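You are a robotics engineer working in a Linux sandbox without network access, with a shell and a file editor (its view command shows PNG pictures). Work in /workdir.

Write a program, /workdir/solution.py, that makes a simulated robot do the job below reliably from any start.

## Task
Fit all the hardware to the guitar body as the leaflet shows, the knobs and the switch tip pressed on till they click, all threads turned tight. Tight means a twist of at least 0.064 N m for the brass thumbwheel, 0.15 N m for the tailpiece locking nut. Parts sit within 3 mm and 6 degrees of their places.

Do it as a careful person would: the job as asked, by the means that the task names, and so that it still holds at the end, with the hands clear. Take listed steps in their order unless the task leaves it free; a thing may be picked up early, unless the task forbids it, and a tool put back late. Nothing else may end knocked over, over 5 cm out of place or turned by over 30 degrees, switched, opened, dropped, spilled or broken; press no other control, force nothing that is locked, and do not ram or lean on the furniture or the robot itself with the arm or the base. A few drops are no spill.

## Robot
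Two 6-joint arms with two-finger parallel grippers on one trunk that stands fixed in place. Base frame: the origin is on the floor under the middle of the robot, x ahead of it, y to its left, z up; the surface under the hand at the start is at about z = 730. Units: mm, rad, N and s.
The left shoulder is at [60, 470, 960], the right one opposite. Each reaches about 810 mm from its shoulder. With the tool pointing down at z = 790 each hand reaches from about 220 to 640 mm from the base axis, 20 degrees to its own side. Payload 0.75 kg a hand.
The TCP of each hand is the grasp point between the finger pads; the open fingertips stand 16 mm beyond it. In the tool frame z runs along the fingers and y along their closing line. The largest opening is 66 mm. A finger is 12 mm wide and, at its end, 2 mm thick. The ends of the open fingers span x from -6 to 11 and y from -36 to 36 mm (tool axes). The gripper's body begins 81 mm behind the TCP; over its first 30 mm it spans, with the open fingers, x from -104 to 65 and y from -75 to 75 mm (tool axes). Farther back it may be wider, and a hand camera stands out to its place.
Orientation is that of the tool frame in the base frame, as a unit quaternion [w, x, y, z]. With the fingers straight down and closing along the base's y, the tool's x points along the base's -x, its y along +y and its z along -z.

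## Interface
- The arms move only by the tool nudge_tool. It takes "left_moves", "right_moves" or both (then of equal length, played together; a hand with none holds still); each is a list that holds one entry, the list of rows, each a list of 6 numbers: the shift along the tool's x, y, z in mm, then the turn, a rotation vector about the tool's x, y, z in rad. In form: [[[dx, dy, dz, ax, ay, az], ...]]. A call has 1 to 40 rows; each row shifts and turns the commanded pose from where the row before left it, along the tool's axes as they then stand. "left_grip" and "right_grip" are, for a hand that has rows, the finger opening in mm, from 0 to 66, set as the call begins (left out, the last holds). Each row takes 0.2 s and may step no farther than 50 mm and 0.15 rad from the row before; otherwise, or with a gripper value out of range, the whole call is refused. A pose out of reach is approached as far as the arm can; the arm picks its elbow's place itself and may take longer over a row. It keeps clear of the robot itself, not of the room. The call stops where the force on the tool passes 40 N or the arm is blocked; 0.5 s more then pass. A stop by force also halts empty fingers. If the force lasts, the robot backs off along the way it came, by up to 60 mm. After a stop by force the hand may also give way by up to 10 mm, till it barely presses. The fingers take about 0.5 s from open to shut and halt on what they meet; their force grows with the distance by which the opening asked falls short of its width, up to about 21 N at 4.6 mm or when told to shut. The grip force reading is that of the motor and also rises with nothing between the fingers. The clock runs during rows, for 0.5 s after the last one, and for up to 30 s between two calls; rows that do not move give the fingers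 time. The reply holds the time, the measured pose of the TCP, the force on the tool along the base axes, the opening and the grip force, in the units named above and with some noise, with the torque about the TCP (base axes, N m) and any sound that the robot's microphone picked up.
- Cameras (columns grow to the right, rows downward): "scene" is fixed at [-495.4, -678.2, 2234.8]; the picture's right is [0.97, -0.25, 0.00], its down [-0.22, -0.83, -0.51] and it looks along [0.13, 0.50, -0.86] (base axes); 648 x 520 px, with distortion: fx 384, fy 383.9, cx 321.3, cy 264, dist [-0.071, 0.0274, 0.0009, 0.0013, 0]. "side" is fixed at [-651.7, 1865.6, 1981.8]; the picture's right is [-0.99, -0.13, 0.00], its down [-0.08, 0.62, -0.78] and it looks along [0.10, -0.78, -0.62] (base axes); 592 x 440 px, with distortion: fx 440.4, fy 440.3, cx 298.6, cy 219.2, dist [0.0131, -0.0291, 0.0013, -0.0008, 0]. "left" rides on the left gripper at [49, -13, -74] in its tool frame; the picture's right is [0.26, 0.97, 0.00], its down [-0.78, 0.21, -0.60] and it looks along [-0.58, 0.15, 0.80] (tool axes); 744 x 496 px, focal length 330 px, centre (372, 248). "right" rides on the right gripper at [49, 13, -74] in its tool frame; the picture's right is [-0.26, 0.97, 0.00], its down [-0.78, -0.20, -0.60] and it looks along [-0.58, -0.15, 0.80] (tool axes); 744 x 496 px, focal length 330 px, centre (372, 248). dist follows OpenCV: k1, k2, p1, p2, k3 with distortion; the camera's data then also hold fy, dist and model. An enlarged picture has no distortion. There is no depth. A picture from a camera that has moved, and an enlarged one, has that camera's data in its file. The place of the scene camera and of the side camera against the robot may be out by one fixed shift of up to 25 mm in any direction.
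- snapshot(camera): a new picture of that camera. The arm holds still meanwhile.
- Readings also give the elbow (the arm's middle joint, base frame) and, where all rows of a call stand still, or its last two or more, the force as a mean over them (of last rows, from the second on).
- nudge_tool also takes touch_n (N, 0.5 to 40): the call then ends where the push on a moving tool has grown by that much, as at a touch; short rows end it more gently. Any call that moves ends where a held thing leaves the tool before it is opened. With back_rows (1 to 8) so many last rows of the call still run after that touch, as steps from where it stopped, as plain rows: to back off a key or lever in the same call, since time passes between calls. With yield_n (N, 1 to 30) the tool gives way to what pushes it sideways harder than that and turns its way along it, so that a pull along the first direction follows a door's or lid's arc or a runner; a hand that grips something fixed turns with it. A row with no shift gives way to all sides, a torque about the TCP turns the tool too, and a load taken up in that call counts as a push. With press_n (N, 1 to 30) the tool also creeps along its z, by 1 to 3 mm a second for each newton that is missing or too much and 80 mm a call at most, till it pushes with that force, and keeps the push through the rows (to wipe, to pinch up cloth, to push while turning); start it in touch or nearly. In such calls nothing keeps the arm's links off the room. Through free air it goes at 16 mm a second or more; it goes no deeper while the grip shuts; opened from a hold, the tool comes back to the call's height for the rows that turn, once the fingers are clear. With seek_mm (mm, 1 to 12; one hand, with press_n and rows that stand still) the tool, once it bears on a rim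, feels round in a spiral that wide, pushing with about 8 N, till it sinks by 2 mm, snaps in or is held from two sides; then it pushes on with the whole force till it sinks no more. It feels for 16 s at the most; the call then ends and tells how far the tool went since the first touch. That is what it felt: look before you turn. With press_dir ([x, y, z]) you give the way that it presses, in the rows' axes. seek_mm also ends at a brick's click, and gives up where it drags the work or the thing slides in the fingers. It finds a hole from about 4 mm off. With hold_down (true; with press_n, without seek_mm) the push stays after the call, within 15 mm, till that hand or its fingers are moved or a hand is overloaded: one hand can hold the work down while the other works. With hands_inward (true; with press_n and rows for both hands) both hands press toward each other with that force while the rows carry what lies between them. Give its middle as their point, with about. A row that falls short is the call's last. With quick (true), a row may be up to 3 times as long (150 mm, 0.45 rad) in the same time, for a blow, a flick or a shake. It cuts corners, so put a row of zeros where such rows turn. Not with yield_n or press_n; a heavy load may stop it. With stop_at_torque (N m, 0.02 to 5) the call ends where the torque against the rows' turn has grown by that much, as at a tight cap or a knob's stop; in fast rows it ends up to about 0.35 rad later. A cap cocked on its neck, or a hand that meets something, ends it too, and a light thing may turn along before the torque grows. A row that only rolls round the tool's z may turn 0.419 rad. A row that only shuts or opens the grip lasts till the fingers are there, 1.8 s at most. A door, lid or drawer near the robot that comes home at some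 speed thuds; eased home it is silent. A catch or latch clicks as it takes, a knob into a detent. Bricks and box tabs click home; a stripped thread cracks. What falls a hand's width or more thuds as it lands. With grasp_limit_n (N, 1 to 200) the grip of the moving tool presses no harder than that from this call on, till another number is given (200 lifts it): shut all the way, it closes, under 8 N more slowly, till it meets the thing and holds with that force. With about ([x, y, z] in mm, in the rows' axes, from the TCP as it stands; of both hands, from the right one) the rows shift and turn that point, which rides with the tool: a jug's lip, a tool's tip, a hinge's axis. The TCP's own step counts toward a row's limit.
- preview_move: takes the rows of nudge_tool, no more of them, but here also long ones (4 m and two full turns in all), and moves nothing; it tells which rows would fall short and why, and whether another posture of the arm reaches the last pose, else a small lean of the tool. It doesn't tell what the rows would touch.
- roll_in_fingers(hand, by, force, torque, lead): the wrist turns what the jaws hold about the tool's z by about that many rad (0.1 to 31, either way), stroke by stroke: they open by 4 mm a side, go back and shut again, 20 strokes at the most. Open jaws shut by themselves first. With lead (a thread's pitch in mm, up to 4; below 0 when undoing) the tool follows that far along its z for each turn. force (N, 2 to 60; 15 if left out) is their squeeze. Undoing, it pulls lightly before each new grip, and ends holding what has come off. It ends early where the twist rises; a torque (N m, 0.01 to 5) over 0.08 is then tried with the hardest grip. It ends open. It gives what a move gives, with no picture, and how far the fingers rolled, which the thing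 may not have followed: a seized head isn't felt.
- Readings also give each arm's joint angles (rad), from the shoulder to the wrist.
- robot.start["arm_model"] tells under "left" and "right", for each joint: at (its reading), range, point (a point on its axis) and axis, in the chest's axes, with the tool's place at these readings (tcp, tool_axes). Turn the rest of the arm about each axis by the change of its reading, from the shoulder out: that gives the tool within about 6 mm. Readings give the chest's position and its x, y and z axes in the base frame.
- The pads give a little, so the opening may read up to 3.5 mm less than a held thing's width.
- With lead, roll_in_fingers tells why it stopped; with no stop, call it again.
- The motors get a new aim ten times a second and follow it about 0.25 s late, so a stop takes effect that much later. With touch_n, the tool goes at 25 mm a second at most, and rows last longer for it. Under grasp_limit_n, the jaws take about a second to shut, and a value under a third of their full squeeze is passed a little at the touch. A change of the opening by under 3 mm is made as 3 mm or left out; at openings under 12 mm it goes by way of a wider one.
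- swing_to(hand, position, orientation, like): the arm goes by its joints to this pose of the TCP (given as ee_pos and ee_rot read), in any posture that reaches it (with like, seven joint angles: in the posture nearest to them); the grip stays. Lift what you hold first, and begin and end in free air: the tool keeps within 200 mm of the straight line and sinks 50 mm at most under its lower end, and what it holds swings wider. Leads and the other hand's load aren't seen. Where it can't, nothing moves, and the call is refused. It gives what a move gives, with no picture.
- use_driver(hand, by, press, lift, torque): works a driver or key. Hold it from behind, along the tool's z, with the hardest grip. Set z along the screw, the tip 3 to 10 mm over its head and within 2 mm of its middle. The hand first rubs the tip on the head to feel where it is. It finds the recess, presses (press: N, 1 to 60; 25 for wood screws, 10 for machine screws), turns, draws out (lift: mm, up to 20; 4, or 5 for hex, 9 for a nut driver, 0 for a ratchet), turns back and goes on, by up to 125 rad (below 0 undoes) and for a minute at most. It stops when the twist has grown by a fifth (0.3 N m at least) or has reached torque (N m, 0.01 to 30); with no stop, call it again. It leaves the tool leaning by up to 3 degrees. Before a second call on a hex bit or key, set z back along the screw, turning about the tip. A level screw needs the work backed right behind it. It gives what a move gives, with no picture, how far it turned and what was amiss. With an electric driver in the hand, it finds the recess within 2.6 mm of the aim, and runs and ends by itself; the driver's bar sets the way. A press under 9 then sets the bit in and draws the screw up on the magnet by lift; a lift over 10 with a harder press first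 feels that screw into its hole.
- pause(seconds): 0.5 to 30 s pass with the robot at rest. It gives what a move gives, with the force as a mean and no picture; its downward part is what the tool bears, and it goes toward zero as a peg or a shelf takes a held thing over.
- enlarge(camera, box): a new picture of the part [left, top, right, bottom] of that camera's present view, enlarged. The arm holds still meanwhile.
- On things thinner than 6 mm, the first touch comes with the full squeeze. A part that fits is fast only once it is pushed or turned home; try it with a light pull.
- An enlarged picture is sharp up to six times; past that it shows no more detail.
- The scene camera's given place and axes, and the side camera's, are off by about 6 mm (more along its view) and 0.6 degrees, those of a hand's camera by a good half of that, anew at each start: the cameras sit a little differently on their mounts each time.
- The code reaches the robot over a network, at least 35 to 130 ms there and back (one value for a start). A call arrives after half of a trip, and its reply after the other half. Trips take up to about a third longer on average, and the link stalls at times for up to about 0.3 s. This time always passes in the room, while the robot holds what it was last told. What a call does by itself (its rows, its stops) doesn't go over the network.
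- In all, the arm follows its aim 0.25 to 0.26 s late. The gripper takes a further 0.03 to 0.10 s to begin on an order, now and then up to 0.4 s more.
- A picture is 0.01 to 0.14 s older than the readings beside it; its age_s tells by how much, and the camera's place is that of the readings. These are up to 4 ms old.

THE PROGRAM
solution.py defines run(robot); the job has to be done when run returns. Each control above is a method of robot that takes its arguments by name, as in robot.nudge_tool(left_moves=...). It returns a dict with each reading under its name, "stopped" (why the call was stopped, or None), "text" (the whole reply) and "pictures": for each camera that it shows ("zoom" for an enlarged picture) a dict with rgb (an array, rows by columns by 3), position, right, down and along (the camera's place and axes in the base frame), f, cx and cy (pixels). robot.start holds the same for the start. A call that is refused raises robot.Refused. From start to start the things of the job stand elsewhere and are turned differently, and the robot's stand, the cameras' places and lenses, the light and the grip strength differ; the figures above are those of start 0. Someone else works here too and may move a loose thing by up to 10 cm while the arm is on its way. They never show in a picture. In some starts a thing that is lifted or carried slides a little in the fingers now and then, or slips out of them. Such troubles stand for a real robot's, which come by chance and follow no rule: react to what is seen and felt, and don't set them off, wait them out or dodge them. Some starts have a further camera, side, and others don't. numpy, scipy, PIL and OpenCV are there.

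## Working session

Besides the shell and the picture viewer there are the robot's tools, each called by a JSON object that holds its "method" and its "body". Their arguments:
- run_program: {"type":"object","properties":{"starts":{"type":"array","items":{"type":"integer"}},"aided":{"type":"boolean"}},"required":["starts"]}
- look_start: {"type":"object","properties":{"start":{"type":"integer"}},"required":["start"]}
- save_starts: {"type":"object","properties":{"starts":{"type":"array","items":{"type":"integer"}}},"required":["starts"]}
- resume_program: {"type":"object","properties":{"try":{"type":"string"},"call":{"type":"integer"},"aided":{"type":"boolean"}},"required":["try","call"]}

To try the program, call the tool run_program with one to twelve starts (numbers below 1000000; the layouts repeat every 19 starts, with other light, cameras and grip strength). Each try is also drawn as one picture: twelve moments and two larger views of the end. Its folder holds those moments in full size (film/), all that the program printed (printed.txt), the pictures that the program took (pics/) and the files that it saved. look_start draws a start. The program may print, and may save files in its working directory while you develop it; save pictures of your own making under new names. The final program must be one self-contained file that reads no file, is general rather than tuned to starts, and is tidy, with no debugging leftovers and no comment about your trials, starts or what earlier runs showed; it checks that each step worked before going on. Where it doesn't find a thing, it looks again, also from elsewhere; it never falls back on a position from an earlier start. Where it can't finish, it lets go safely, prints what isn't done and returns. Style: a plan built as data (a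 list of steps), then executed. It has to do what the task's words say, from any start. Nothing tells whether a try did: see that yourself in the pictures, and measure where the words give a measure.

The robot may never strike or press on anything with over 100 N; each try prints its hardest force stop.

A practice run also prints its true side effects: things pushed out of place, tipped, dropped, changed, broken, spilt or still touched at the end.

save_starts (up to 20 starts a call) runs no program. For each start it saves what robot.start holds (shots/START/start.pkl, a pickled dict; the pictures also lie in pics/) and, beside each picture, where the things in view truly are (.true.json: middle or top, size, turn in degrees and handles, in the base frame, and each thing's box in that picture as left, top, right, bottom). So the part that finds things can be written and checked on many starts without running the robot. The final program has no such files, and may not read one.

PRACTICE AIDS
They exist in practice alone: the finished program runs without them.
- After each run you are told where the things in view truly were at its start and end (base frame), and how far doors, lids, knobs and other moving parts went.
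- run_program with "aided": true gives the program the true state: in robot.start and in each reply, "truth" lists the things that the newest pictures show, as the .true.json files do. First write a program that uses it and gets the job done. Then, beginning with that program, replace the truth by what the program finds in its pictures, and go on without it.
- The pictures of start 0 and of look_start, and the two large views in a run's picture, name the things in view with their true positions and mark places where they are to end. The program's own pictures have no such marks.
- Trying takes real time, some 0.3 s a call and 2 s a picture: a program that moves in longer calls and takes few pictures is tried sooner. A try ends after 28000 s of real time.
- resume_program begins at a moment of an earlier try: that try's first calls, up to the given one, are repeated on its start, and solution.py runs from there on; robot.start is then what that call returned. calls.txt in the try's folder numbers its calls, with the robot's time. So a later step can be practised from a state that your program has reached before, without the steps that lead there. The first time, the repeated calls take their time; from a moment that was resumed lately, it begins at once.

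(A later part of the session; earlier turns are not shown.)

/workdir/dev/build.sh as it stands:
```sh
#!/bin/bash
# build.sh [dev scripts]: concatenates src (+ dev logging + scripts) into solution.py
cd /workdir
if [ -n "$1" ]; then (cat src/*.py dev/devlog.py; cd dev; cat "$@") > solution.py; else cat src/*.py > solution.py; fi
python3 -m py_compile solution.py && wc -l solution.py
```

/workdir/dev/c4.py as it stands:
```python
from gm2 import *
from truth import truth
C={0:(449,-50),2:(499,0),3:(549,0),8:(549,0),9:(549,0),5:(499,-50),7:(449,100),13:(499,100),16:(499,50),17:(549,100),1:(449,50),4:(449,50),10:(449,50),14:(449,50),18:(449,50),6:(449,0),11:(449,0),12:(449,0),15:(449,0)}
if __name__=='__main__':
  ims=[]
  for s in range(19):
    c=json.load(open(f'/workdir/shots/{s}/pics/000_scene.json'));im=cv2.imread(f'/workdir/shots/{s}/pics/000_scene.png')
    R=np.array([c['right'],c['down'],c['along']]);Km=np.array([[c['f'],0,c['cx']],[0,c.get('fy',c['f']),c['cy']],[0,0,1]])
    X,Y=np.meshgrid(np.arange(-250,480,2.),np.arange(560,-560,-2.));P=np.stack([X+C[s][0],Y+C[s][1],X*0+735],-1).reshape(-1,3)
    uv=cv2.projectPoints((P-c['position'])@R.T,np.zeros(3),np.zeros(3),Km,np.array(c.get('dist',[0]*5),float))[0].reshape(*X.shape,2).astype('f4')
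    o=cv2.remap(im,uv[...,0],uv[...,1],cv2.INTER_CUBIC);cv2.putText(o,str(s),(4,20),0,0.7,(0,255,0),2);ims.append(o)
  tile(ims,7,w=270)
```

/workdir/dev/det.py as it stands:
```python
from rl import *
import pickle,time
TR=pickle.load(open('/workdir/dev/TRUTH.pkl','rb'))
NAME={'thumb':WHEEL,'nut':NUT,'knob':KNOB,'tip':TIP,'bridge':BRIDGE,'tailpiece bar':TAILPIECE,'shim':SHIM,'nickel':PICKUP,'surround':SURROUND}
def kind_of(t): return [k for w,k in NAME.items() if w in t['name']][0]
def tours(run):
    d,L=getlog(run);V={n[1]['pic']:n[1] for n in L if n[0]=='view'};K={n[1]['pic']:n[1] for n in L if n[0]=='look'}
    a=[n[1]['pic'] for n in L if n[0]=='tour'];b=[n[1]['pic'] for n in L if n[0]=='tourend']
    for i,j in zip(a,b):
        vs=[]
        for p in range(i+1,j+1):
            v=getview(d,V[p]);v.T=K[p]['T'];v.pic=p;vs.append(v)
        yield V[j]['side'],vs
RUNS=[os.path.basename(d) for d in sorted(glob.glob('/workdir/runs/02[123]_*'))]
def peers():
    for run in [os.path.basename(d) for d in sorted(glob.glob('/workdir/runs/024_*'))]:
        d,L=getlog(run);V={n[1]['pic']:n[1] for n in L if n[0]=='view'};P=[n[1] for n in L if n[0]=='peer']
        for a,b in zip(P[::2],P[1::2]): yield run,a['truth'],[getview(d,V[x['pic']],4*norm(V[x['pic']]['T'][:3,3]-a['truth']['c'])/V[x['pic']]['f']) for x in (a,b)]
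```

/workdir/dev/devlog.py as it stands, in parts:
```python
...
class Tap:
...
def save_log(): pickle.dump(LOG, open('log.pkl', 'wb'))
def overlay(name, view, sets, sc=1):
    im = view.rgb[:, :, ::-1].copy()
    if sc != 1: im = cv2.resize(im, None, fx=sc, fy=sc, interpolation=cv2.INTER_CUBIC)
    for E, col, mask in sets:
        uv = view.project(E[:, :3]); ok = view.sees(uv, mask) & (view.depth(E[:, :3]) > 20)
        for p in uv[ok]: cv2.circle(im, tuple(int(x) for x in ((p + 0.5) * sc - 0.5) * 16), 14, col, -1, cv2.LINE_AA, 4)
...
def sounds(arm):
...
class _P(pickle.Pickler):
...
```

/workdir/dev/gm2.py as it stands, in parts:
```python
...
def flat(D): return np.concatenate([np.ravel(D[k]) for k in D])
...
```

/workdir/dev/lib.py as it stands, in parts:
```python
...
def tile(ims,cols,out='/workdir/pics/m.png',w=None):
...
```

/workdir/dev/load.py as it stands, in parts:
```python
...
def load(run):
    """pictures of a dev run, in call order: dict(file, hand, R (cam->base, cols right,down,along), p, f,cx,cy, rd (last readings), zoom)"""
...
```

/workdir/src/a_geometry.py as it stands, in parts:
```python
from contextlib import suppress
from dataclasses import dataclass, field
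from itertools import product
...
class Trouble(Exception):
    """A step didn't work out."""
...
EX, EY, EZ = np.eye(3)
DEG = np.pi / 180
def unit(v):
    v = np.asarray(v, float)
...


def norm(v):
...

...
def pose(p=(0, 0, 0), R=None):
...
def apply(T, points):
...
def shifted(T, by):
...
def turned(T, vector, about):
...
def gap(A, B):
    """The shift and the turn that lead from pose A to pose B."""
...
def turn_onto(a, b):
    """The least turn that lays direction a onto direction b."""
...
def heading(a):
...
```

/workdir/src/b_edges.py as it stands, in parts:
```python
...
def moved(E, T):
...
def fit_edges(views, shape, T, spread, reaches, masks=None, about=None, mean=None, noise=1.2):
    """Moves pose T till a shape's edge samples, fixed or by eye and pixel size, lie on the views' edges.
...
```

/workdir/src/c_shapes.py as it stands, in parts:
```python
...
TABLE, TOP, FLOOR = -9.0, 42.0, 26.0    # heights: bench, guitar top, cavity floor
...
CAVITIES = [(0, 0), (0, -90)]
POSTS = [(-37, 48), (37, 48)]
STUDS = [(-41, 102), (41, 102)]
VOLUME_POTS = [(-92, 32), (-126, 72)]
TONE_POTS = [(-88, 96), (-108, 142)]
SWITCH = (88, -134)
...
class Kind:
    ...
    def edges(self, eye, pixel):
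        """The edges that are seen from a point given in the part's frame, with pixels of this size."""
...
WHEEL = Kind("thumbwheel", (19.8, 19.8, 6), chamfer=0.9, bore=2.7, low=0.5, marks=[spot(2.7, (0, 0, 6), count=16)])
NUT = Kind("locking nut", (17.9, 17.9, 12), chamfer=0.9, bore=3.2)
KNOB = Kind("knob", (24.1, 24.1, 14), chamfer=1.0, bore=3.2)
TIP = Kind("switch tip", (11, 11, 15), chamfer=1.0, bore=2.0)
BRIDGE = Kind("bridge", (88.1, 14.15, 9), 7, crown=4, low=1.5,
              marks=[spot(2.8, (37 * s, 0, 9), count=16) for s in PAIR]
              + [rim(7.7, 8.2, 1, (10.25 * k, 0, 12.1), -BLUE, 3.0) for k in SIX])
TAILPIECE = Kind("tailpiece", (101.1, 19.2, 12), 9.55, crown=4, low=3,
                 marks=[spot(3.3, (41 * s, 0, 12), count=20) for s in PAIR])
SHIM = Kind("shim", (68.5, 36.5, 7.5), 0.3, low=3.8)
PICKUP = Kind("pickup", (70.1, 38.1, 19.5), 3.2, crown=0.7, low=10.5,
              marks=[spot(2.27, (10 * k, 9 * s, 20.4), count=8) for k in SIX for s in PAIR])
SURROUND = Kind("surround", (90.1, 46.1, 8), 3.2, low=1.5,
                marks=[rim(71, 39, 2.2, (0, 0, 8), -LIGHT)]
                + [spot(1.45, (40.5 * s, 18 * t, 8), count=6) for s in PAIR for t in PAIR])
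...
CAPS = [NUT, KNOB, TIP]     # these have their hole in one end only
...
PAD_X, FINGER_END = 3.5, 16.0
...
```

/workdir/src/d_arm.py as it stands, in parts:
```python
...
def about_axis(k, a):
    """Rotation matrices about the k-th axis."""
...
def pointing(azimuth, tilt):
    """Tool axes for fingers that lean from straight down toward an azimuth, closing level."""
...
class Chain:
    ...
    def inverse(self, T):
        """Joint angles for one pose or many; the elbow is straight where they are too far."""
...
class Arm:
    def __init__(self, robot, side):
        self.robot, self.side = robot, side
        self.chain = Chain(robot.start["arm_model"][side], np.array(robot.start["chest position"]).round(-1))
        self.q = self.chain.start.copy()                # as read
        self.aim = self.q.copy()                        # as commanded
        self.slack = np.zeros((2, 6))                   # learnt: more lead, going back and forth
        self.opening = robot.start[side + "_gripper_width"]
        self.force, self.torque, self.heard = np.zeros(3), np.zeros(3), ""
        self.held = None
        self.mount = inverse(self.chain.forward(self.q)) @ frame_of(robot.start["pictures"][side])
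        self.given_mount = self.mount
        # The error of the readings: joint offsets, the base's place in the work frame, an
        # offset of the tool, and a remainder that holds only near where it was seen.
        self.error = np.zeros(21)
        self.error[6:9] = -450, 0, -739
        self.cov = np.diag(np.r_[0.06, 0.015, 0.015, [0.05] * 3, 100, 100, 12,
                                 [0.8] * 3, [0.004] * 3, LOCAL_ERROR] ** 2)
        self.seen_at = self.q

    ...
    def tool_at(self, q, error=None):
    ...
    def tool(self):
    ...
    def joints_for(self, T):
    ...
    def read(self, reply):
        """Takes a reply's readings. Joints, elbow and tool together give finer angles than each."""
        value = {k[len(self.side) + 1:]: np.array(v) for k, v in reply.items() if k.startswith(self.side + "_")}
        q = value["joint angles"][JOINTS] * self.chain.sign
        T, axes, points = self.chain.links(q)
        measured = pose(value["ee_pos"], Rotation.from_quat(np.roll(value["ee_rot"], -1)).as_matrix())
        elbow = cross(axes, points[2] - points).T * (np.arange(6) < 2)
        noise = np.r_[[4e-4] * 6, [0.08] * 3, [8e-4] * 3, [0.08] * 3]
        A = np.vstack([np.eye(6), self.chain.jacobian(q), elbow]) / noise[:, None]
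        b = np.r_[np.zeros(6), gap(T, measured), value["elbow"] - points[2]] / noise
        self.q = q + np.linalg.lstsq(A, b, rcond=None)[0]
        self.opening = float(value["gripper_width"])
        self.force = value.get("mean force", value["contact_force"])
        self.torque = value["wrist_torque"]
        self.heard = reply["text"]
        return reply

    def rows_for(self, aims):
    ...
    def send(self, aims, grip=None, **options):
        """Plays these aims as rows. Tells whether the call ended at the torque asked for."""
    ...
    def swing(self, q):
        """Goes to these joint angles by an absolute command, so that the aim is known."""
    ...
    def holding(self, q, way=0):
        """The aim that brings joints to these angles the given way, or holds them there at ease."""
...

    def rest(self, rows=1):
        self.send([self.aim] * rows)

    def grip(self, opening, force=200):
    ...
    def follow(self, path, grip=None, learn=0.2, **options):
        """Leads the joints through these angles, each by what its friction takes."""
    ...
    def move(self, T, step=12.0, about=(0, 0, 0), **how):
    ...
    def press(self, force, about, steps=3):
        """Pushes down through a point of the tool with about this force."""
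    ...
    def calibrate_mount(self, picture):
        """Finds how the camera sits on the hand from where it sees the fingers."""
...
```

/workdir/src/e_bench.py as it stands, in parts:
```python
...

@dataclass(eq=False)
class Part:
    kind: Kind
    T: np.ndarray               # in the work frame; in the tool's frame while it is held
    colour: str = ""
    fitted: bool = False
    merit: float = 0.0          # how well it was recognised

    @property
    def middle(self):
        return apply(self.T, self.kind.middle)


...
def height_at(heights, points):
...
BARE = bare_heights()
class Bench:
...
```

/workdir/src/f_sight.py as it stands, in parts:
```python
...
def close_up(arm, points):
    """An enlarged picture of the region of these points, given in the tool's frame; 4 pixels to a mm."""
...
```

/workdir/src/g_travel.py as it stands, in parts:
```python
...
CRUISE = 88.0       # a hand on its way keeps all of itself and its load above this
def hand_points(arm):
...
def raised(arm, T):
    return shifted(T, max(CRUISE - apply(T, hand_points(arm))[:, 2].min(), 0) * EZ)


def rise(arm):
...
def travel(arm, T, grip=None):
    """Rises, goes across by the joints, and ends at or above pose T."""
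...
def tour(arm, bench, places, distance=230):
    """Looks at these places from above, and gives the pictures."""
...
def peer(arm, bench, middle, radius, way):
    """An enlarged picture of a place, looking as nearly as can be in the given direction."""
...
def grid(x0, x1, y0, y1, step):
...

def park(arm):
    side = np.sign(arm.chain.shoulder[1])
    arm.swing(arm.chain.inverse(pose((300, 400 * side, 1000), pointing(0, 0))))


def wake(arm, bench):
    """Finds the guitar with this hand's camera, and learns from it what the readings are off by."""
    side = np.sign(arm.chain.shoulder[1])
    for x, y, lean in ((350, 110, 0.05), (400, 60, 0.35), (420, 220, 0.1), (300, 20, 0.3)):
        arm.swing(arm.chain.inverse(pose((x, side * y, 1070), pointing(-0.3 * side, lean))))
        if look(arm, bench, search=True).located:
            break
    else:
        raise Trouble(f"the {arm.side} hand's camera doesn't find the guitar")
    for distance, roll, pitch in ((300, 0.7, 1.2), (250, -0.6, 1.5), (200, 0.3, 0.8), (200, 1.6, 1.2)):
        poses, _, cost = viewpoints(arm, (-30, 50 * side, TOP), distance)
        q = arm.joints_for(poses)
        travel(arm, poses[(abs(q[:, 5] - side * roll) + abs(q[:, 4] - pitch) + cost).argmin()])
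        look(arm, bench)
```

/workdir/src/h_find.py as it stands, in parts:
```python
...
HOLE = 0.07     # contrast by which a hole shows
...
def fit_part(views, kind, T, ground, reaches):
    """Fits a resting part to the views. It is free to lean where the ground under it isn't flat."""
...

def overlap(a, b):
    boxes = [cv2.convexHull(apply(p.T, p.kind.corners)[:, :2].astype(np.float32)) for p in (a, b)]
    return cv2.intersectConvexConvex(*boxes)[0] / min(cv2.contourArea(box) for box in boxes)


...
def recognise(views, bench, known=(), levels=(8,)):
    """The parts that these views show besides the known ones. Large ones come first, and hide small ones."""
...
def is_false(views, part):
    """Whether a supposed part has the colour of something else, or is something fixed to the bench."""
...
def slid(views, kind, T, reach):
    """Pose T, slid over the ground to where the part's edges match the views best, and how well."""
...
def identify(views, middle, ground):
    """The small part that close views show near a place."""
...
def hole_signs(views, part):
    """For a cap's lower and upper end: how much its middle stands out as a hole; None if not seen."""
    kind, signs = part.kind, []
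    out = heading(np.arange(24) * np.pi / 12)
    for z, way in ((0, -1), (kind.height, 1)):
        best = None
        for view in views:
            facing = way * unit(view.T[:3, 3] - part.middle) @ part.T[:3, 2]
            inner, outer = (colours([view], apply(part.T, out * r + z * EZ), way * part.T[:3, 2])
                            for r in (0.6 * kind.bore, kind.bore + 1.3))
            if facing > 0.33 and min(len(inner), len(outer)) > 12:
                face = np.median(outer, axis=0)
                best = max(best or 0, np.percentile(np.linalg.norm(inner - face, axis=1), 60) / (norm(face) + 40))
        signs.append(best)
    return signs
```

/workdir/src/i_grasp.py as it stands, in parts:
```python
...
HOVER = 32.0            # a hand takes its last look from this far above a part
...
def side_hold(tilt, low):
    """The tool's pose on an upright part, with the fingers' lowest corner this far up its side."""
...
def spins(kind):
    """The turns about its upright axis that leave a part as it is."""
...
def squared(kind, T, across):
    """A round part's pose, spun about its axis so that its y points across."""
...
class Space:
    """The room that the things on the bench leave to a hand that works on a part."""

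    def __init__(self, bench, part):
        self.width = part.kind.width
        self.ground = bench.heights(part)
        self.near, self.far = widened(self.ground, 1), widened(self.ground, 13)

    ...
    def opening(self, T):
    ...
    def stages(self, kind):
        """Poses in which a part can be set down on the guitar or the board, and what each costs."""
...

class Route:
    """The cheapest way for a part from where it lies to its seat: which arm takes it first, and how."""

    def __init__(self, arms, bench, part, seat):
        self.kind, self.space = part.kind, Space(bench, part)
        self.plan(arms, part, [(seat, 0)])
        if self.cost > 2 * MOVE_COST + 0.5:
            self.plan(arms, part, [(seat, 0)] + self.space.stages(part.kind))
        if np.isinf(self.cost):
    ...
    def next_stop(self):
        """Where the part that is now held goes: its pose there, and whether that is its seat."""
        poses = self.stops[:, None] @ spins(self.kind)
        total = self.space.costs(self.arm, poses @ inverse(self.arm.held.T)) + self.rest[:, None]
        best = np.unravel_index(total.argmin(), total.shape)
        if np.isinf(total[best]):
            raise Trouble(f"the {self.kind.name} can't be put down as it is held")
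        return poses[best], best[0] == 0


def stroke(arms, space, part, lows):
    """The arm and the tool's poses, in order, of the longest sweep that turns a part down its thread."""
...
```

```bash
cd /workdir; grep -h -o "heard[^']*" runs/020*/printed.txt | sort | uniq -c; python3 - <<'E'
import pickle,sys
sys.path.insert(0,'dev')
L=pickle.load(open('runs/020_start1/log.pkl','rb'))
c=[n for n in L if n[0]=='call' and 'heard' in n[4]['text']]
print(c[0][4]['text'][-700:] if c else None); print([n for n in L if n[0]=='call'][-3][4].keys())
E
cat > src/j_handle.py <<'E'
# ----------------------------------------------------------------------------
# Taking parts up, and putting them down, on or in.
# ----------------------------------------------------------------------------
PAD = np.array([PAD_X, 0, FINGER_END])
PECKS = [np.zeros(3)] * 4 + [r * heading(np.array(a * np.pi / 3)) for r in (1.3, 2.4) for a in (0, 3, 1, 4, 2, 5)]


class Lost(Trouble):
    """A part isn't where it was thought to be."""


def reach(arm, T, about=PAD, within=(1.6, 0.8), tries=4):
    """Moves to pose T, and goes again while the readings show it off sideways or in height."""
    for _ in range(tries):
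        arm.move(T, 3, about)
        miss = apply(arm.tool, about) - apply(T, about)
        if norm(miss[:2]) < within[0] and abs(miss[2]) < within[1]:
            break


def hover(arm, T, height=HOVER, grip=None):
    T = shifted(T, height * EZ)
    travel(arm, T, grip)
    arm.move(T)


def zoom_on(arm, bench, part):
    look(arm, bench)
    return close_up(arm, apply(inverse(arm.tool) @ part.T, part.kind.corners))


def grips(arm, kind):
    return -3.6 < arm.opening - kind.width < 3


def pick(route, bench, part):
    """Takes a part up as planned. Tells False if it lies so differently that a new plan is needed."""
    arm, kind = route.arm, part.kind
    hover(arm, route.tool, grip=66)
    zoom = zoom_on(arm, bench, part)
    seen = fit_part([zoom], kind, slid([zoom], kind, part.T, 6)[0], bench.heights(part, loose=False), (10, 6, 4, 3, 2))
    if seen.merit < 0.3 or is_false([zoom], seen):
        raise Lost(f"the {kind.name} isn't at {part.middle.round()}")
    shift = seen.middle - part.middle
    turn = turn_onto(part.T[:3, 2], seen.T[:3, 2]) if kind.round else gap(part.T, seen.T)[3:]
    T = shifted(turned(route.tool, turn, part.middle), shift)
    part.T = seen.T
    if norm(shift) > 6 or norm(turn) > 0.2 or np.isinf(route.space.costs(arm, T)):
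        return False
    up = unit(EZ - T[2, 1] * T[:3, 1])
    arm.move(shifted(T, (kind.height + 8) * up), 8, PAD, grip=route.space.opening(T))
    arm.move(shifted(T, 4 * up), 6, PAD)
    reach(arm, T)
    arm.grip(0)
    if not grips(arm, kind):
        raise Lost(f"the fingers shut on {arm.opening} mm, not on the {kind.name}")
    bench.parts.remove(part)
    part.T = squared(kind, inverse(arm.tool) @ part.T, EY)
    part.T[1, 3] -= part.middle[1]
    arm.held = part
    arm.move(shifted(arm.tool, 22 * up), 5)
    check_hold(arm)
    return True


def check_hold(arm):
    """Sees how the held part lies between the fingers."""
    part, kind = arm.held, arm.held.kind
    if not grips(arm, kind):
        raise Trouble(f"the {kind.name} has left the fingers")
    zoom = close_up(arm, apply(part.T, kind.corners))
    zoom.T = arm.mount
    askew = 0.015 + norm(part.T[1, [0, 2]])
    fits = []
    for slide, pitch in [(0 * EZ, 0)] + list(product((0 * EZ, 4 * EZ, 4 * EX, -4 * EX), (-0.2, 0, 0.2))):
        T = shifted(turned(part.T, pitch * EY, PAD - 3 * EZ), slide)
        fits.append(fit_edges([zoom], kind.edges, T, [2, 0.7, 2, askew, 0.08, askew], (16, 10, 6, 4, 3, 2),
                              about=apply(T, kind.middle)))
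        if fits[0].support > 0.7:
            break
    fit = max(fits, key=lambda f: f.support + 0.05 * (f is fits[0]))
    if fit.support > 0.35:
        part.T = squared(kind, fit.T, EY)
    return zoom, fit


def held_at(arm):
    return arm.tool @ arm.held.T


def bring(arm, T, step, learn=0.2):
    """Moves the held part to pose T."""
    arm.move(T @ inverse(arm.held.T), step, arm.held.T[:3, 3], learn=learn)


def at_height(T, z):
    return shifted(T, (z - T[2, 3]) * EZ)


def lower(arm, T, beyond):
    """Lowers the held part toward pose T and a little beyond, till it bears on something."""
    goal = held_at(arm)[2, 3]
    while goal > T[2, 3] - beyond and held_at(arm)[2, 3] - goal < 3:
        goal = max(goal - 4, T[2, 3] - beyond)
        bring(arm, at_height(T, goal), 2, learn=0)


def let_go(arm, bench):
    part, arm.held = arm.held, None
    part.T = arm.tool @ part.T
    bench.parts.append(part)
    arm.ease()
    arm.grip(Space(bench, part).opening(arm.tool))
    arm.move(shifted(arm.tool, HOVER * EZ), 6)


def set_down(arm, bench, T):
    part = arm.held
    hover(arm, T @ inverse(part.T), 14)
    look(arm, bench)
    check_hold(arm)
    bring(arm, shifted(T, 4 * EZ), 4)
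    lower(arm, T, 2)
    let_go(arm, bench)
    part.T = shifted(T, (part.middle - apply(T, part.kind.middle)) * (1, 1, 0))


def insert(arm, bench, T, entry):
    """Pecks with the held part at the height where it meets its place, till it slips on or in."""
    part, mouth = arm.held, at_height(T, entry)
    hover(arm, mouth @ inverse(part.T), 10)
    for k, aside in enumerate(PECKS):
        if k % 2 == 0:
            look(arm, bench)
            check_hold(arm)
        bring(arm, shifted(mouth, aside + 3 * EZ), 4)
        bring(arm, shifted(mouth, aside - 3.2 * EZ), 2, learn=0)
        if held_at(arm)[2, 3] < entry - 1.2:
            bring(arm, shifted(mouth, -4 * EZ), 2, learn=0)
            check_hold(arm)
            if apply(held_at(arm), part.kind.points)[:, 2].max() < entry - 1.0:
                return
        bring(arm, shifted(mouth, 8 * EZ), 6, learn=0.1)
    raise Trouble(f"the {part.kind.name} doesn't go into its place")


E
cat > src/k_job.py <<'E'
# ----------------------------------------------------------------------------
# The job.
# ----------------------------------------------------------------------------
@dataclass
class Step:
    kind: Kind
    place: tuple
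    entry: float        # heights of the part's underside: where it meets its place,
    loose: float        # where it is let go,
    seat: float         # and where it ends
    fasten: str
    colour: str = ""
    twist: float = 0.0  # N m
    pitch: float = 0.0

    def __str__(self):
        return f"{self.colour} {self.kind.name} at {self.place}".strip()


PLAN = [
    *[Step(WHEEL, xy, 62.5, 48.2, 43.5, "screw", twist=0.064, pitch=0.78) for xy in POSTS],
    Step(BRIDGE, (0, 48), 62.5, 49.5, 49.5, "lay"),
    *[Step(SHIM, xy, TOP, 38.5, FLOOR, "sink") for xy in CAVITIES],
    *[Step(PICKUP, xy, TOP, 33.5, 33.5, "lay") for xy in CAVITIES],
    *[Step(SURROUND, xy, 53.0, TOP, TOP, "lay") for xy in CAVITIES],
    Step(TAILPIECE, (0, 102), 64.0, 45.0, 45.0, "lay"),
    *[Step(NUT, xy, 64.0, 61.0, 57.0, "screw", twist=0.15, pitch=1.0) for xy in STUDS],
    *[Step(KNOB, xy, 54.0, 45.9, 44.5, "click", "white") for xy in VOLUME_POTS],
    *[Step(KNOB, xy, 54.0, 45.9, 44.5, "click", "black") for xy in TONE_POTS],
    Step(TIP, SWITCH, 59.0, 49.0, 47.5, "click"),
]

EVERYWHERE = grid(-195, 195, -480, 480, 30)
ENDS = np.array([xy for xy in grid(-195, 165, -450, 450, 30)
                 if height_at(BARE, xy) < FLOOR and not -200 < xy[1] < 0])


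class Job:
    def __init__(self, robot, plan):
        self.robot, self.left_to_do, self.bench = robot, list(plan), Bench()
        self.arms = [Arm(robot, side) for side in ("left", "right")]
        self.arm = None             # the one at work; the other is parked
        self.last_seen = None       # where a part went missing

    def use(self, arm):
        if self.arm not in (arm, None):
            park(self.arm)
        self.arm = arm
        if not arm.awake:
            wake(arm, self.bench)
        return arm

    def begin(self):
        for arm in self.arms:
            arm.calibrate_mount(self.robot.start["pictures"][arm.side])
            arm.swing(parked(arm))

    # -- Finding the parts

    def missing(self):
        needed = Counter((step.kind, step.colour) for step in self.left_to_do)
        return needed - Counter((p.kind, p.colour) for p in self.bench.parts if not p.fitted)

    def take_stock(self):
        """Looks, ever farther, till every part that is still needed is known."""
        rounds = [(ENDS, 230), (EVERYWHERE, 230), (EVERYWHERE, 170)]
        if self.last_seen is not None:
            rounds.insert(0, (EVERYWHERE[np.linalg.norm(EVERYWHERE - self.last_seen[:2], axis=1) < 125], 210))
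        for places, distance in rounds:
            for arm in sorted(self.arms, key=lambda a: a is not self.arm):
                mine = places[(places[:, 1] > -60) == (arm.side == "left")]
                if len(mine) and self.missing():
                    self.search(self.use(arm), mine, distance)
        self.last_seen = None

    def search(self, arm, places, distance):
        levels = (8, 50) if height_at(BARE, places).max() > FLOOR else (8,)
        found = recognise(tour(arm, self.bench, places, distance), self.bench, self.bench.parts, levels)
        doubtful = []
        for part in sorted(found, key=lambda p: -p.merit):
            if part.merit > 0.58 and (part.kind, part.colour) in self.missing():
                self.bench.parts.append(part)
            elif part.kind.round and not any(overlap(part, p, 8) for p in self.bench.parts if not p.kind.round):
                doubtful.append(part)
        for part in doubtful[:6]:
            if arm.side == "left" and any(kind.round for kind, _ in self.missing()) or part.merit > 0.45:
                with suppress(Lost):
                    part = self.inspect(part)
                    if (part.kind, part.colour) in self.missing():
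                        self.bench.parts.append(part)

    def inspect(self, part):
        """Looks at a small part closely from two sides: what it is, how it lies, and where its hole is."""
        arm = self.use(self.arms[int(part.middle[1] < -60)])
        for attempt in range(2):
            axis = unit(part.T[:3, 2] * (1, 1, 0))
            ways = (axis, -axis) if abs(part.T[2, 2]) < 0.6 else heading(np.array([0.6, 2.6]) + attempt)
            views = [peer(arm, self.bench, part.middle, 25, 0.85 * way - EZ) for way in ways]
            part = identify(views, part.middle, self.bench.heights(loose=False))
            if part.merit > 0.3 and not is_false(views, part) and orient(views, part):
                return part
        raise Lost(f"no part is to be seen at {part.middle.round()}")

    def part_for(self, step):
        self.take_stock()
        parts = [p for p in self.bench.parts if (p.kind, p.colour) == (step.kind, step.colour) and not p.fitted]
        if not parts:
            raise Trouble(f"no {step.kind.name} is to be found")
        return min(parts, key=lambda p: norm(p.middle[:2] - step.place))

    # -- Fitting one part

    def seat_of(self, step):
        """A surround goes where its pickup is; all else where the leaflet says."""
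        for part in self.bench.parts:
            if step.kind is SURROUND and part.kind is PICKUP and part.fitted and norm(part.T[:2, 3] - step.place) < 3:
                return pose((*part.T[:2, 3], step.seat), about_axis(2, np.arctan2(part.T[1, 0], part.T[0, 0])))
        return pose((*step.place, step.seat))

    def carry(self, step, part):
        """Brings a part onto its place, by way of other places where one hold won't do."""
        for _ in range(7):
            if part.kind in CAPS and not part.oriented and abs(part.T[2, 2]) < 0.6:
                seen = self.inspect(part)
                part.kind, part.T, part.colour, part.oriented = seen.kind, seen.T, seen.colour, True
                if (part.kind, part.colour) != (step.kind, step.colour):
                    raise Trouble(f"that is a {part.kind.name}")
            route = Route(self.arms, self.bench, part, at_height(self.seat_of(step), step.loose))
            arm = self.use(route.arm)
            if pick(route, self.bench, part):
                T, home = route.next_stop()
                if home:
                    insert(arm, self.bench, T, step.entry)
                    lower(arm, T, 2.5)
                    return
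                set_down(arm, self.bench, T)
        raise Trouble(f"the {part.kind.name} doesn't get to its place")

    def fit(self, step):
        part = self.part_for(step)
        try:
            if norm(part.T[:2, 3] - step.place) > 2.5 or part.T[2, 3] > step.entry - 1:
                self.carry(step, part)
            getattr(self, step.fasten)(step, part)
        except Lost:
            self.last_seen = part.middle
            self.bench.parts.remove(part)
            raise
        part.fitted = True

    def measure(self, step, part):
        """Sees how a part sits on its place. Tells whether it is home."""
        arm, seat = self.arm, self.seat_of(step)
        arm.grip(66)
        zoom = zoom_on(arm, self.bench, part)
        part.T = seat @ min(spins(part.kind), key=lambda S: norm(gap(seat @ S, part.T)[3:])) if not part.kind.round else seat
        fits = [fit_edges([zoom], part.kind.edges, at_height(part.T, z), [0.7, 0.7, 2, 0.04, 0.04, 0.03], (16, 10, 6, 4, 3, 2))
                for z in (step.seat, step.loose + 2)]
        fit = max(fits, key=lambda f: f.support)
        if fit.support < 0.35:
            raise Lost(f"the {step} isn't to be seen there")
        off, part.T = gap(part.T, fit.T), fit.T
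        self.dev = zoom, fit, off
        return norm(off[:2]) < 2.2 and abs(off[2]) < 1.5 and norm(off[3:5]) < 4 * DEG

    def tamp(self, part, point, force):
        """Presses on a point with the tips of the shut fingers. Gives the height at which they rest."""
        space = Space(self.bench, part, width=0)
        poses = pose(point) @ spins(KNOB) @ np.array([side_hold(a * DEG, 0) for a in range(-40, 46, 5)])[:, None]
        costs = np.array([space.costs(arm, poses) + 0.3 * (arm is not self.arm) for arm in self.arms])
        best = np.unravel_index(costs.argmin(), costs.shape)
        if np.isinf(costs[best]):
            raise Trouble(f"no hand can press on the {part.kind.name}")
        arm, T = self.use(self.arms[best[0]]), poses[best[1:]]
        tip = apply(inverse(T), point)
        hover(arm, T, 20, grip=0)
        look(arm, self.bench)
        reach(arm, shifted(T, 4 * EZ), tip, (1.0, 2))
        for depth in (-1, -3):
            arm.move(shifted(T, depth * EZ), 2, tip, learn=0)
        arm.press(force, tip)
        height = apply(arm.tool, tip)[2]
        arm.ease()
        arm.move(shifted(T, HOVER * EZ), 8)
        return height

    def lay(self, step, part):
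        if self.arm.held:
            self.arm.press(3, part.T[:3, 3])
            let_go(self.arm, self.bench)
        for _ in range(3):
            if self.measure(step, part):
                return
            kind = part.kind
            top = apply(part.T, kind.points * (0.9 if kind is SURROUND else 0.6) + (kind.height + kind.crown) * EZ)
            self.tamp(part, top[top[:, 2].argmax()], 8)
        raise Trouble(f"the {step} doesn't lie flat")

    def sink(self, step, part):
        """The fingers don't fit in the cavity: the part is let down into it and then pressed flat."""
        if self.arm.held:
            let_go(self.arm, self.bench)
        part.T, top = self.seat_of(step), step.seat + part.kind.height
        for x in (0, 20, -20, 0):
            height = self.tamp(part, np.r_[step.place, top] + x * EX, 6) - top
            if height < -2:
                raise Lost(f"the {step} isn't there")
            if height < 1.3 and x == 0:
                return
        raise Trouble(f"the {step} doesn't lie flat")

    def click(self, step, part):
        arm = self.arm
        for force in (10, 15, 20) * bool(arm.held):
            arm.press(force, part.T[:3, 3])
            if arm.clicks:
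                break
        if arm.held:
            let_go(arm, self.bench)
        for force in (24, 32):
            if not any(arm.clicks for arm in self.arms):
                self.tamp(part, np.r_[step.place, step.loose + part.kind.height], force)
        if not self.measure(step, part) or not any(arm.clicks for arm in self.arms):
            raise Trouble(f"the {step} doesn't click home")

    def screw(self, step, part):
        if self.arm.held:
            self.arm.press(3, part.T[:3, 3])
            let_go(self.arm, self.bench)
        kind, axis, z = part.kind, np.r_[step.place, 0.0], part.T[2, 3]
        part.T = self.seat_of(step)
        space = Space(self.bench, part)
        arm, poses = stroke(self.arms, space, part, (0, ) if kind is WHEEL else (2, 4.8))
        sweep = (len(poses) - 1) * 5 * DEG
        wide = min(space.opening(T) for T in poses)
        hover(self.use(arm), shifted(poses[0], (z - step.seat) * EZ), 20, grip=wide)
        turned_by, looked = 0, -9
        while turned_by < 2 * np.pi * 12:
            if turned_by - looked > 8:
                looked = turned_by
                look(arm, self.bench)
            reach(arm, shifted(poses[0], (z - step.seat) * EZ), within=(2, 0.9))
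            arm.grip(0)
            heights = np.maximum(z - step.pitch * np.linspace(0, sweep, len(poses)) / (2 * np.pi), step.seat)
            path = [shifted(T, (h - step.seat - 0.5) * EZ) for T, h in zip(poses, heights)]
            stopped = arm.follow(arm.joints_for(path[1:]), learn=0, stop_at_torque=0.08)
            k = np.argmin([norm(gap(arm.tool, T)[3:]) for T in poses])
            turned_by, z = turned_by + k * 5 * DEG, heights[k]
            self.devstroke(arm, stopped, k, turned_by, z, step)
            arm.ease(grip=wide)
            if stopped and z < step.seat + 0.8:
                break
            arm.follow(arm.joints_for([shifted(T, (z - step.seat + 1.5) * EZ) for T in poses[k::-1]]), learn=0)
        arm.move(shifted(arm.tool, HOVER * EZ), 6)
        if not self.measure(step, part):
            raise Trouble(f"the {step} doesn't screw down")

    # -- The whole

    def recover(self):
        """Puts down what the hand still holds, and brings the hand clear."""
        arm = self.arm
        if arm.held and grips(arm, arm.held.kind):
            space = Space(self.bench, arm.held)
            stops, costs = map(np.array, zip(*space.stages(arm.held.kind)))
            set_down(arm, self.bench, best_stop(arm, space, stops, costs)[0])
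        elif arm.held:
            arm.held, self.last_seen = None, arm.tool[:3, 3]
        arm.grip(min(arm.opening + 10, 66))
        rise(arm)

    def work(self):
        self.begin()
        while self.left_to_do:
            step = self.left_to_do[0]
            for arm in self.arms:
                arm.clicks = 0
            for _ in range(6):
                try:
                    self.fit(step)
                    break
                except Trouble as trouble:
                    print(f"{step}: {trouble}")
                    with suppress(Trouble):
                        self.recover()
            else:
                break
            self.left_to_do.pop(0)
        park(self.arm)


def run(robot):
    job = Job(robot, PLAN)
    job.work()
    for step in job.left_to_do:
        print("not done:", step)
E
python3 - <<'E'
import re
def sub(p,*pairs):
    s=open(p).read()
    for a,b in pairs:
        assert a in s,(p,a); s=s.replace(a,b)
    open(p,'w').write(s)
sub('src/a_geometry.py',("from contextlib","from collections import Counter\nfrom contextlib"),("dataclass, field","dataclass"))
sub('src/d_arm.py',("        self.held = None\n","        self.held, self.awake, self.clicks = None, False, 0\n"),
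 ("""        self.heard = reply["text"]
""","""        self.heard = reply["text"]
        self.clicks += any(sound in reply["text"].partition("heard")[2] for sound in ("snap", "click"))
"""),
 ("""    def rest(self, rows=1):
        self.send([self.aim] * rows)
""","""    def ease(self, grip=None):
        \"\"\"Stops pushing.\"\"\"
        self.send([self.holding(self.q)], grip)
"""))
sub('src/e_bench.py',("    fitted: bool = False\n","    fitted: bool = False\n    oriented: bool = False      # whether it is known which end has the hole\n"))
sub('src/g_travel.py',("""    return shifted(T, max(CRUISE - apply(T, hand_points(arm))[:, 2].min(), 0) * EZ)
""","""    \"\"\"Pose T, lifted to cruising height and drawn in if that takes it out of reach.\"\"\"
    T = shifted(T, max(CRUISE - apply(T, hand_points(arm))[:, 2].min(), 0) * EZ)
    out = apply(T, -arm.chain.hand * EZ) - arm.chain.shoulder - arm.error[6:9]
    return shifted(T, -max(norm(out) - 0.987 * (arm.chain.upper + arm.chain.fore), 0) * unit(out * (1, 1, 0)))
"""),("""def park(arm):
    side = np.sign(arm.chain.shoulder[1])
    arm.swing(arm.chain.inverse(pose((300, 400 * side, 1000), pointing(0, 0))))
""","""def parked(arm):
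    return arm.chain.inverse(pose((300, 400 * np.sign(arm.chain.shoulder[1]), 1000), pointing(0, 0)))


def park(arm):
    travel(arm, arm.tool_at(parked(arm)))
"""),("""cost).argmin()])
        look(arm, bench)
""","""cost).argmin()])
        look(arm, bench)
    arm.awake = True
"""))
sub('src/h_find.py',("""def overlap(a, b):
    boxes = [cv2.convexHull(apply(p.T, p.kind.corners)[:, :2].astype(np.float32)) for p in (a, b)]
""","""def overlap(a, b, margin=0):
    \"\"\"How much two parts cover each other from above, as a share of the smaller.\"\"\"
    boxes = [apply(p.T, p.kind.corners + margin * np.tile(p.kind.normals, (2, 1))) for p in (a, b)]
    boxes = [cv2.convexHull(box[:, :2].astype(np.float32)) for box in boxes]
"""),("""        signs.append(best)
    return signs
""","""        signs.append(best)
    return signs


def orient(views, part):
    \"\"\"Turns a cap's pose over if its hole is seen at the other end. Tells whether an end was seen.\"\"\"
    lower, upper = hole_signs(views, part)
    if part.kind in CAPS and (HOLE if lower is None else lower) < (HOLE if upper is None else upper):
        part.T = part.T @ pose(part.kind.height * EZ, about_axis(0, np.pi))
    part.oriented = (lower, upper) != (None, None)
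    return part.oriented
"""))
sub('src/i_grasp.py',("""    def __init__(self, bench, part):
        self.width = part.kind.width
""","""    def __init__(self, bench, part, width=None):
        self.width = part.kind.width if width is None else width
"""),("""        poses = self.stops[:, None] @ spins(self.kind)
        total = self.space.costs(self.arm, poses @ inverse(self.arm.held.T)) + self.rest[:, None]
        best = np.unravel_index(total.argmin(), total.shape)
        if np.isinf(total[best]):
            raise Trouble(f"the {self.kind.name} can't be put down as it is held")
        return poses[best], best[0] == 0
""","""        T, index = best_stop(self.arm, self.space, self.stops, self.rest)
        return T, index == 0
"""),("class Route:","""def best_stop(arm, space, stops, costs):
    \"\"\"The cheapest of these poses for the part that an arm holds, spun as suits it best; and its index.\"\"\"
    poses = stops[:, None] @ spins(arm.held.kind)
    total = space.costs(arm, poses @ inverse(arm.held.T)) + costs[:, None]
    best = np.unravel_index(total.argmin(), total.shape)
    if np.isinf(total[best]):
        raise Trouble(f"the {arm.held.kind.name} can't be put down as it is held")
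    return poses[best], best[0]


class Route:"""))
sub('src/j_handle.py',("""    part.T = seen.T
    if norm(shift)""","""    part.T = seen.T
    if kind in CAPS and not part.oriented and orient([zoom], part) and part.T is not seen.T:
        return False
    if norm(shift)"""))
E
cat > dev/y1.py <<'E'
VERBOSE = False
def r1(v, n=1): return np.round(np.asarray(v, float), n).tolist()
def tl(T): return int(round(np.degrees(np.arccos(np.clip(-T[2,2],-1,1)))*(1 if T[2,0]<0 else -1)))
ROB = []
def say(*a): print(f'[{ROB[0].n} {ROB[0].t:.0f}s]', *a, file=DETAIL, flush=True)
DETAIL = open('detail.txt', 'a')
def over(name, z, kind, T): overlay(f'{z.pic:03d}{name}', z, [(moved(kind.edges(apply(inverse(T), z.T[:3,3]), .25), T), (0,255,0), None)])
def wrapf(name, after=None, before=None, cls=None):
    f = getattr(cls, name) if cls else globals()[name]
    def g(*a, **k):
        b = before(*a, **k) if before else None
        r = f(*a, **k)
        if after: after(r, b, *a, **k)
        return r
    setattr(cls, name, g) if cls else globals().__setitem__(name, g)
def _ch(r, b, arm):
    z, f = r; d = gap(b, arm.held.T); say('  hold', r1(d[:3]), r1(np.degrees(d[3:])), 'sup %.2f' % f.support, 'w', arm.opening, 'p', z.pic); over('hold', z, arm.held.kind, f.T)
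wrapf('check_hold', _ch, lambda arm: arm.held.T.copy())
def _fp(r, b, views, kind, T, ground, reaches):
    if reaches[0] == 10: say('  seen', kind.name, r1(r.middle), r1(r.T[:3,2],2), 'merit %.2f' % r.merit, 'p', views[0].pic); over('seen', views[0], kind, r.T)
wrapf('fit_part', _fp)
def _id(r, b, views, middle, g):
    say('  identify', r1(middle), '->', r.colour, r.kind.name, r1(r.middle), r1(r.T[:3,2],2), '%.2f' % r.merit, [s and round(float(s),2) for s in hole_signs(views, r)])
    for v in views: over('id', v, r.kind, r.T)
wrapf('identify', _id)
wrapf('pick', None, lambda route, bench, part: say(' PICK', part.kind.name, r1(part.middle), route.arm.side, 'tilt', tl(route.tool), 'cost %.1f' % route.cost))
wrapf('set_down', None, lambda arm, bench, T: say(' STAGE', r1(T[:3,3]), r1(T[:3,2],2), 'tilt', tl(T @ inverse(arm.held.T))))
wrapf('insert', None, lambda arm, bench, T, e: say(' INSERT', 'tilt', tl(T @ inverse(arm.held.T))))
wrapf('reach', lambda r, b, arm, T, about=PAD, *a, **k: say('  reach', r1(apply(arm.tool, about) - apply(T, about)), 'n', ROB[0].n - b), lambda *a, **k: ROB[0].n)
wrapf('bring', lambda r, b, arm, T, *a, **k: say('   bring', r1(T[:3,3]), 'miss', r1(held_at(arm)[:3,3] - T[:3,3]), 'z %.1f' % held_at(arm)[2,3], 'F', r1(arm.force,0), 'CLICK' * arm.clicks))
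wrapf('press', lambda r, b, arm, force, about, *a: say('   press', force, r1(apply(arm.tool, about)), 'F', r1(arm.force,0), 'CLICK' * arm.clicks), cls=Arm)
def _me(r, b, job, step, part):
    z, f, off = job.dev; say('  measure', r1(off[:3]), r1(np.degrees(off[3:])), 'sup %.2f' % f.support, r, 'p', z.pic); over('meas', z, part.kind, f.T)
wrapf('measure', _me, cls=Job)
wrapf('tamp', lambda r, b, job, part, point, force: say('  tamp', r1(point), force, '-> %.1f' % r), cls=Job)
wrapf('search', lambda r, b, job, *a: say(' SEARCH', [(p.kind.name[-5:], r1(p.middle,0), round(float(p.merit),2)) for p in job.bench.parts if p not in b], 'missing', [k.name for k,_ in job.missing()]), lambda job, *a: list(job.bench.parts), cls=Job)
wrapf('stroke', lambda r, b, *a: say(' STROKE', r[0].side, 'tilt', tl(r[1][0]), 'deg', 5 * len(r[1])))
def _fit(job, step): say('STEP', step); keep_state(job)
def keep_state(job): _P(open(f'state{ROB[0].n}.pkl', 'wb')).dump(job)
wrapf('fit', None, _fit, cls=Job)
wrapf('recover', None, lambda job: say('RECOVER', __import__('sys').exc_info()[1]), cls=Job)
def devstroke(job, arm, stopped, k, by, z, step):
    say('   stroke', 'STOP' * bool(stopped), 'k', k, 'turns %.2f' % (by / 6.283), 'z %.1f' % z, 'pad', r1(apply(arm.tool, PAD) - (*step.place, 0)), 'M', r1(arm.torque, 2), 'F', r1(arm.force, 0), 'w', arm.opening, sounds(arm)[:2])
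Job.devstroke = devstroke
_look2 = look
def look(arm, bench, search=False):
    T = arm.tool; v = _look2(arm, bench, search); d = gap(T, arm.tool)
    say('  look', arm.side[0], 'p', v.pic, 'sup %.2f' % v.fit.support, 'n', v.fit.count, r1(d[:3]), 'sd', r1(np.sqrt(np.diag(v.fit.cov))[:3], 2), '' if v.located else 'NOT LOCATED'); return v
_print = print
def print(*a, **k):
    if 'file' not in k and str(a[0]).startswith('  look'): return
    _print(*a, **k)
SUBSETS = [range(17), (0,1,2), (9,10,11), (16,12,14), (3,4,5,6,7,8)]
def run(robot):
    ROB.append(Tap(robot)); s = int(os.getcwd().split('start')[1].split('_')[0]); t0 = time.time()
    try:
        job = Job(ROB[0], [PLAN[k] for k in SUBSETS[(s // 19) % 5 if s < 1000 else 0]]); job.work()
        print('left:', [str(x) for x in job.left_to_do])
    except Exception: traceback.print_exc(file=__import__('sys').stdout)
    print('calls', ROB[0].n, 'pics', ROB[0].pic, 't', ROB[0].t, 'real %.0f' % (time.time() - t0), 'cpu %.0f' % time.process_time()); save_log()
E
dev/build.sh y1.py; python3 -c "
for sub in (1,2,3,4): print(sub,[[s for s in range(95,300) if s%19==l and (s//19)%5==sub][0] for l in (7,3,5,17)])"
```

```text
      2 heard: snap
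None
dict_keys(['stopped', 'text', 't', 'left_ee_pos', 'left_ee_rot', 'left_contact_force', 'left_wrist_torque', 'left_gripper_width', 'left_gripper_force', 'left_joint angles', 'left_elbow', 'right_ee_pos', 'right_ee_rot', 'right_contact_force', 'right_wrist_torque', 'right_gripper_width', 'right_gripper_force', 'right_joint angles', 'right_elbow', "left joints allow a turn about the tool's z of", 'chest position', 'chest axes'])
2035 solution.py
1 [121, 117, 119, 131]
2 [140, 136, 138, 150]
3 [159, 155, 157, 169]
4 [178, 174, 176, 188]
```

```bash
cd /workdir; python3 - <<'E'
p='dev/y1.py';s=open(p).read()
a=s.index("def run(robot)")
s=s[:a]+'''class Done(Exception): pass
def _fit2(job, step):
    if len(PLAN) - len(job.left_to_do) >= job.count: raise Done
wrapf('fit', None, _fit2, cls=Job)
def run(robot):
    ROB.append(Tap(robot)); s = int(os.getcwd().split('start')[1].split('_')[0]); t0 = time.time()
    sub = list(SUBSETS[(s // 19) % 5 if s < 1000 else 0])
    try:
        job = Job(ROB[0], [PLAN[k] for k in sub + [k for k in range(17) if k not in sub]]); job.count = len(sub); job.work()
        print('left:', [str(x) for x in job.left_to_do][:2])
    except Done: print('subset done')
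    except Exception: traceback.print_exc(limit=-3, file=__import__('sys').stdout)
    print('calls', ROB[0].n, 'pics', ROB[0].pic, 't', ROB[0].t, 'real %.0f' % (time.time() - t0), 'cpu %.0f' % time.process_time()); save_log()
'''
open(p,'w').write(s)
E
dev/build.sh y1.py
```

```text
2041 solution.py
```

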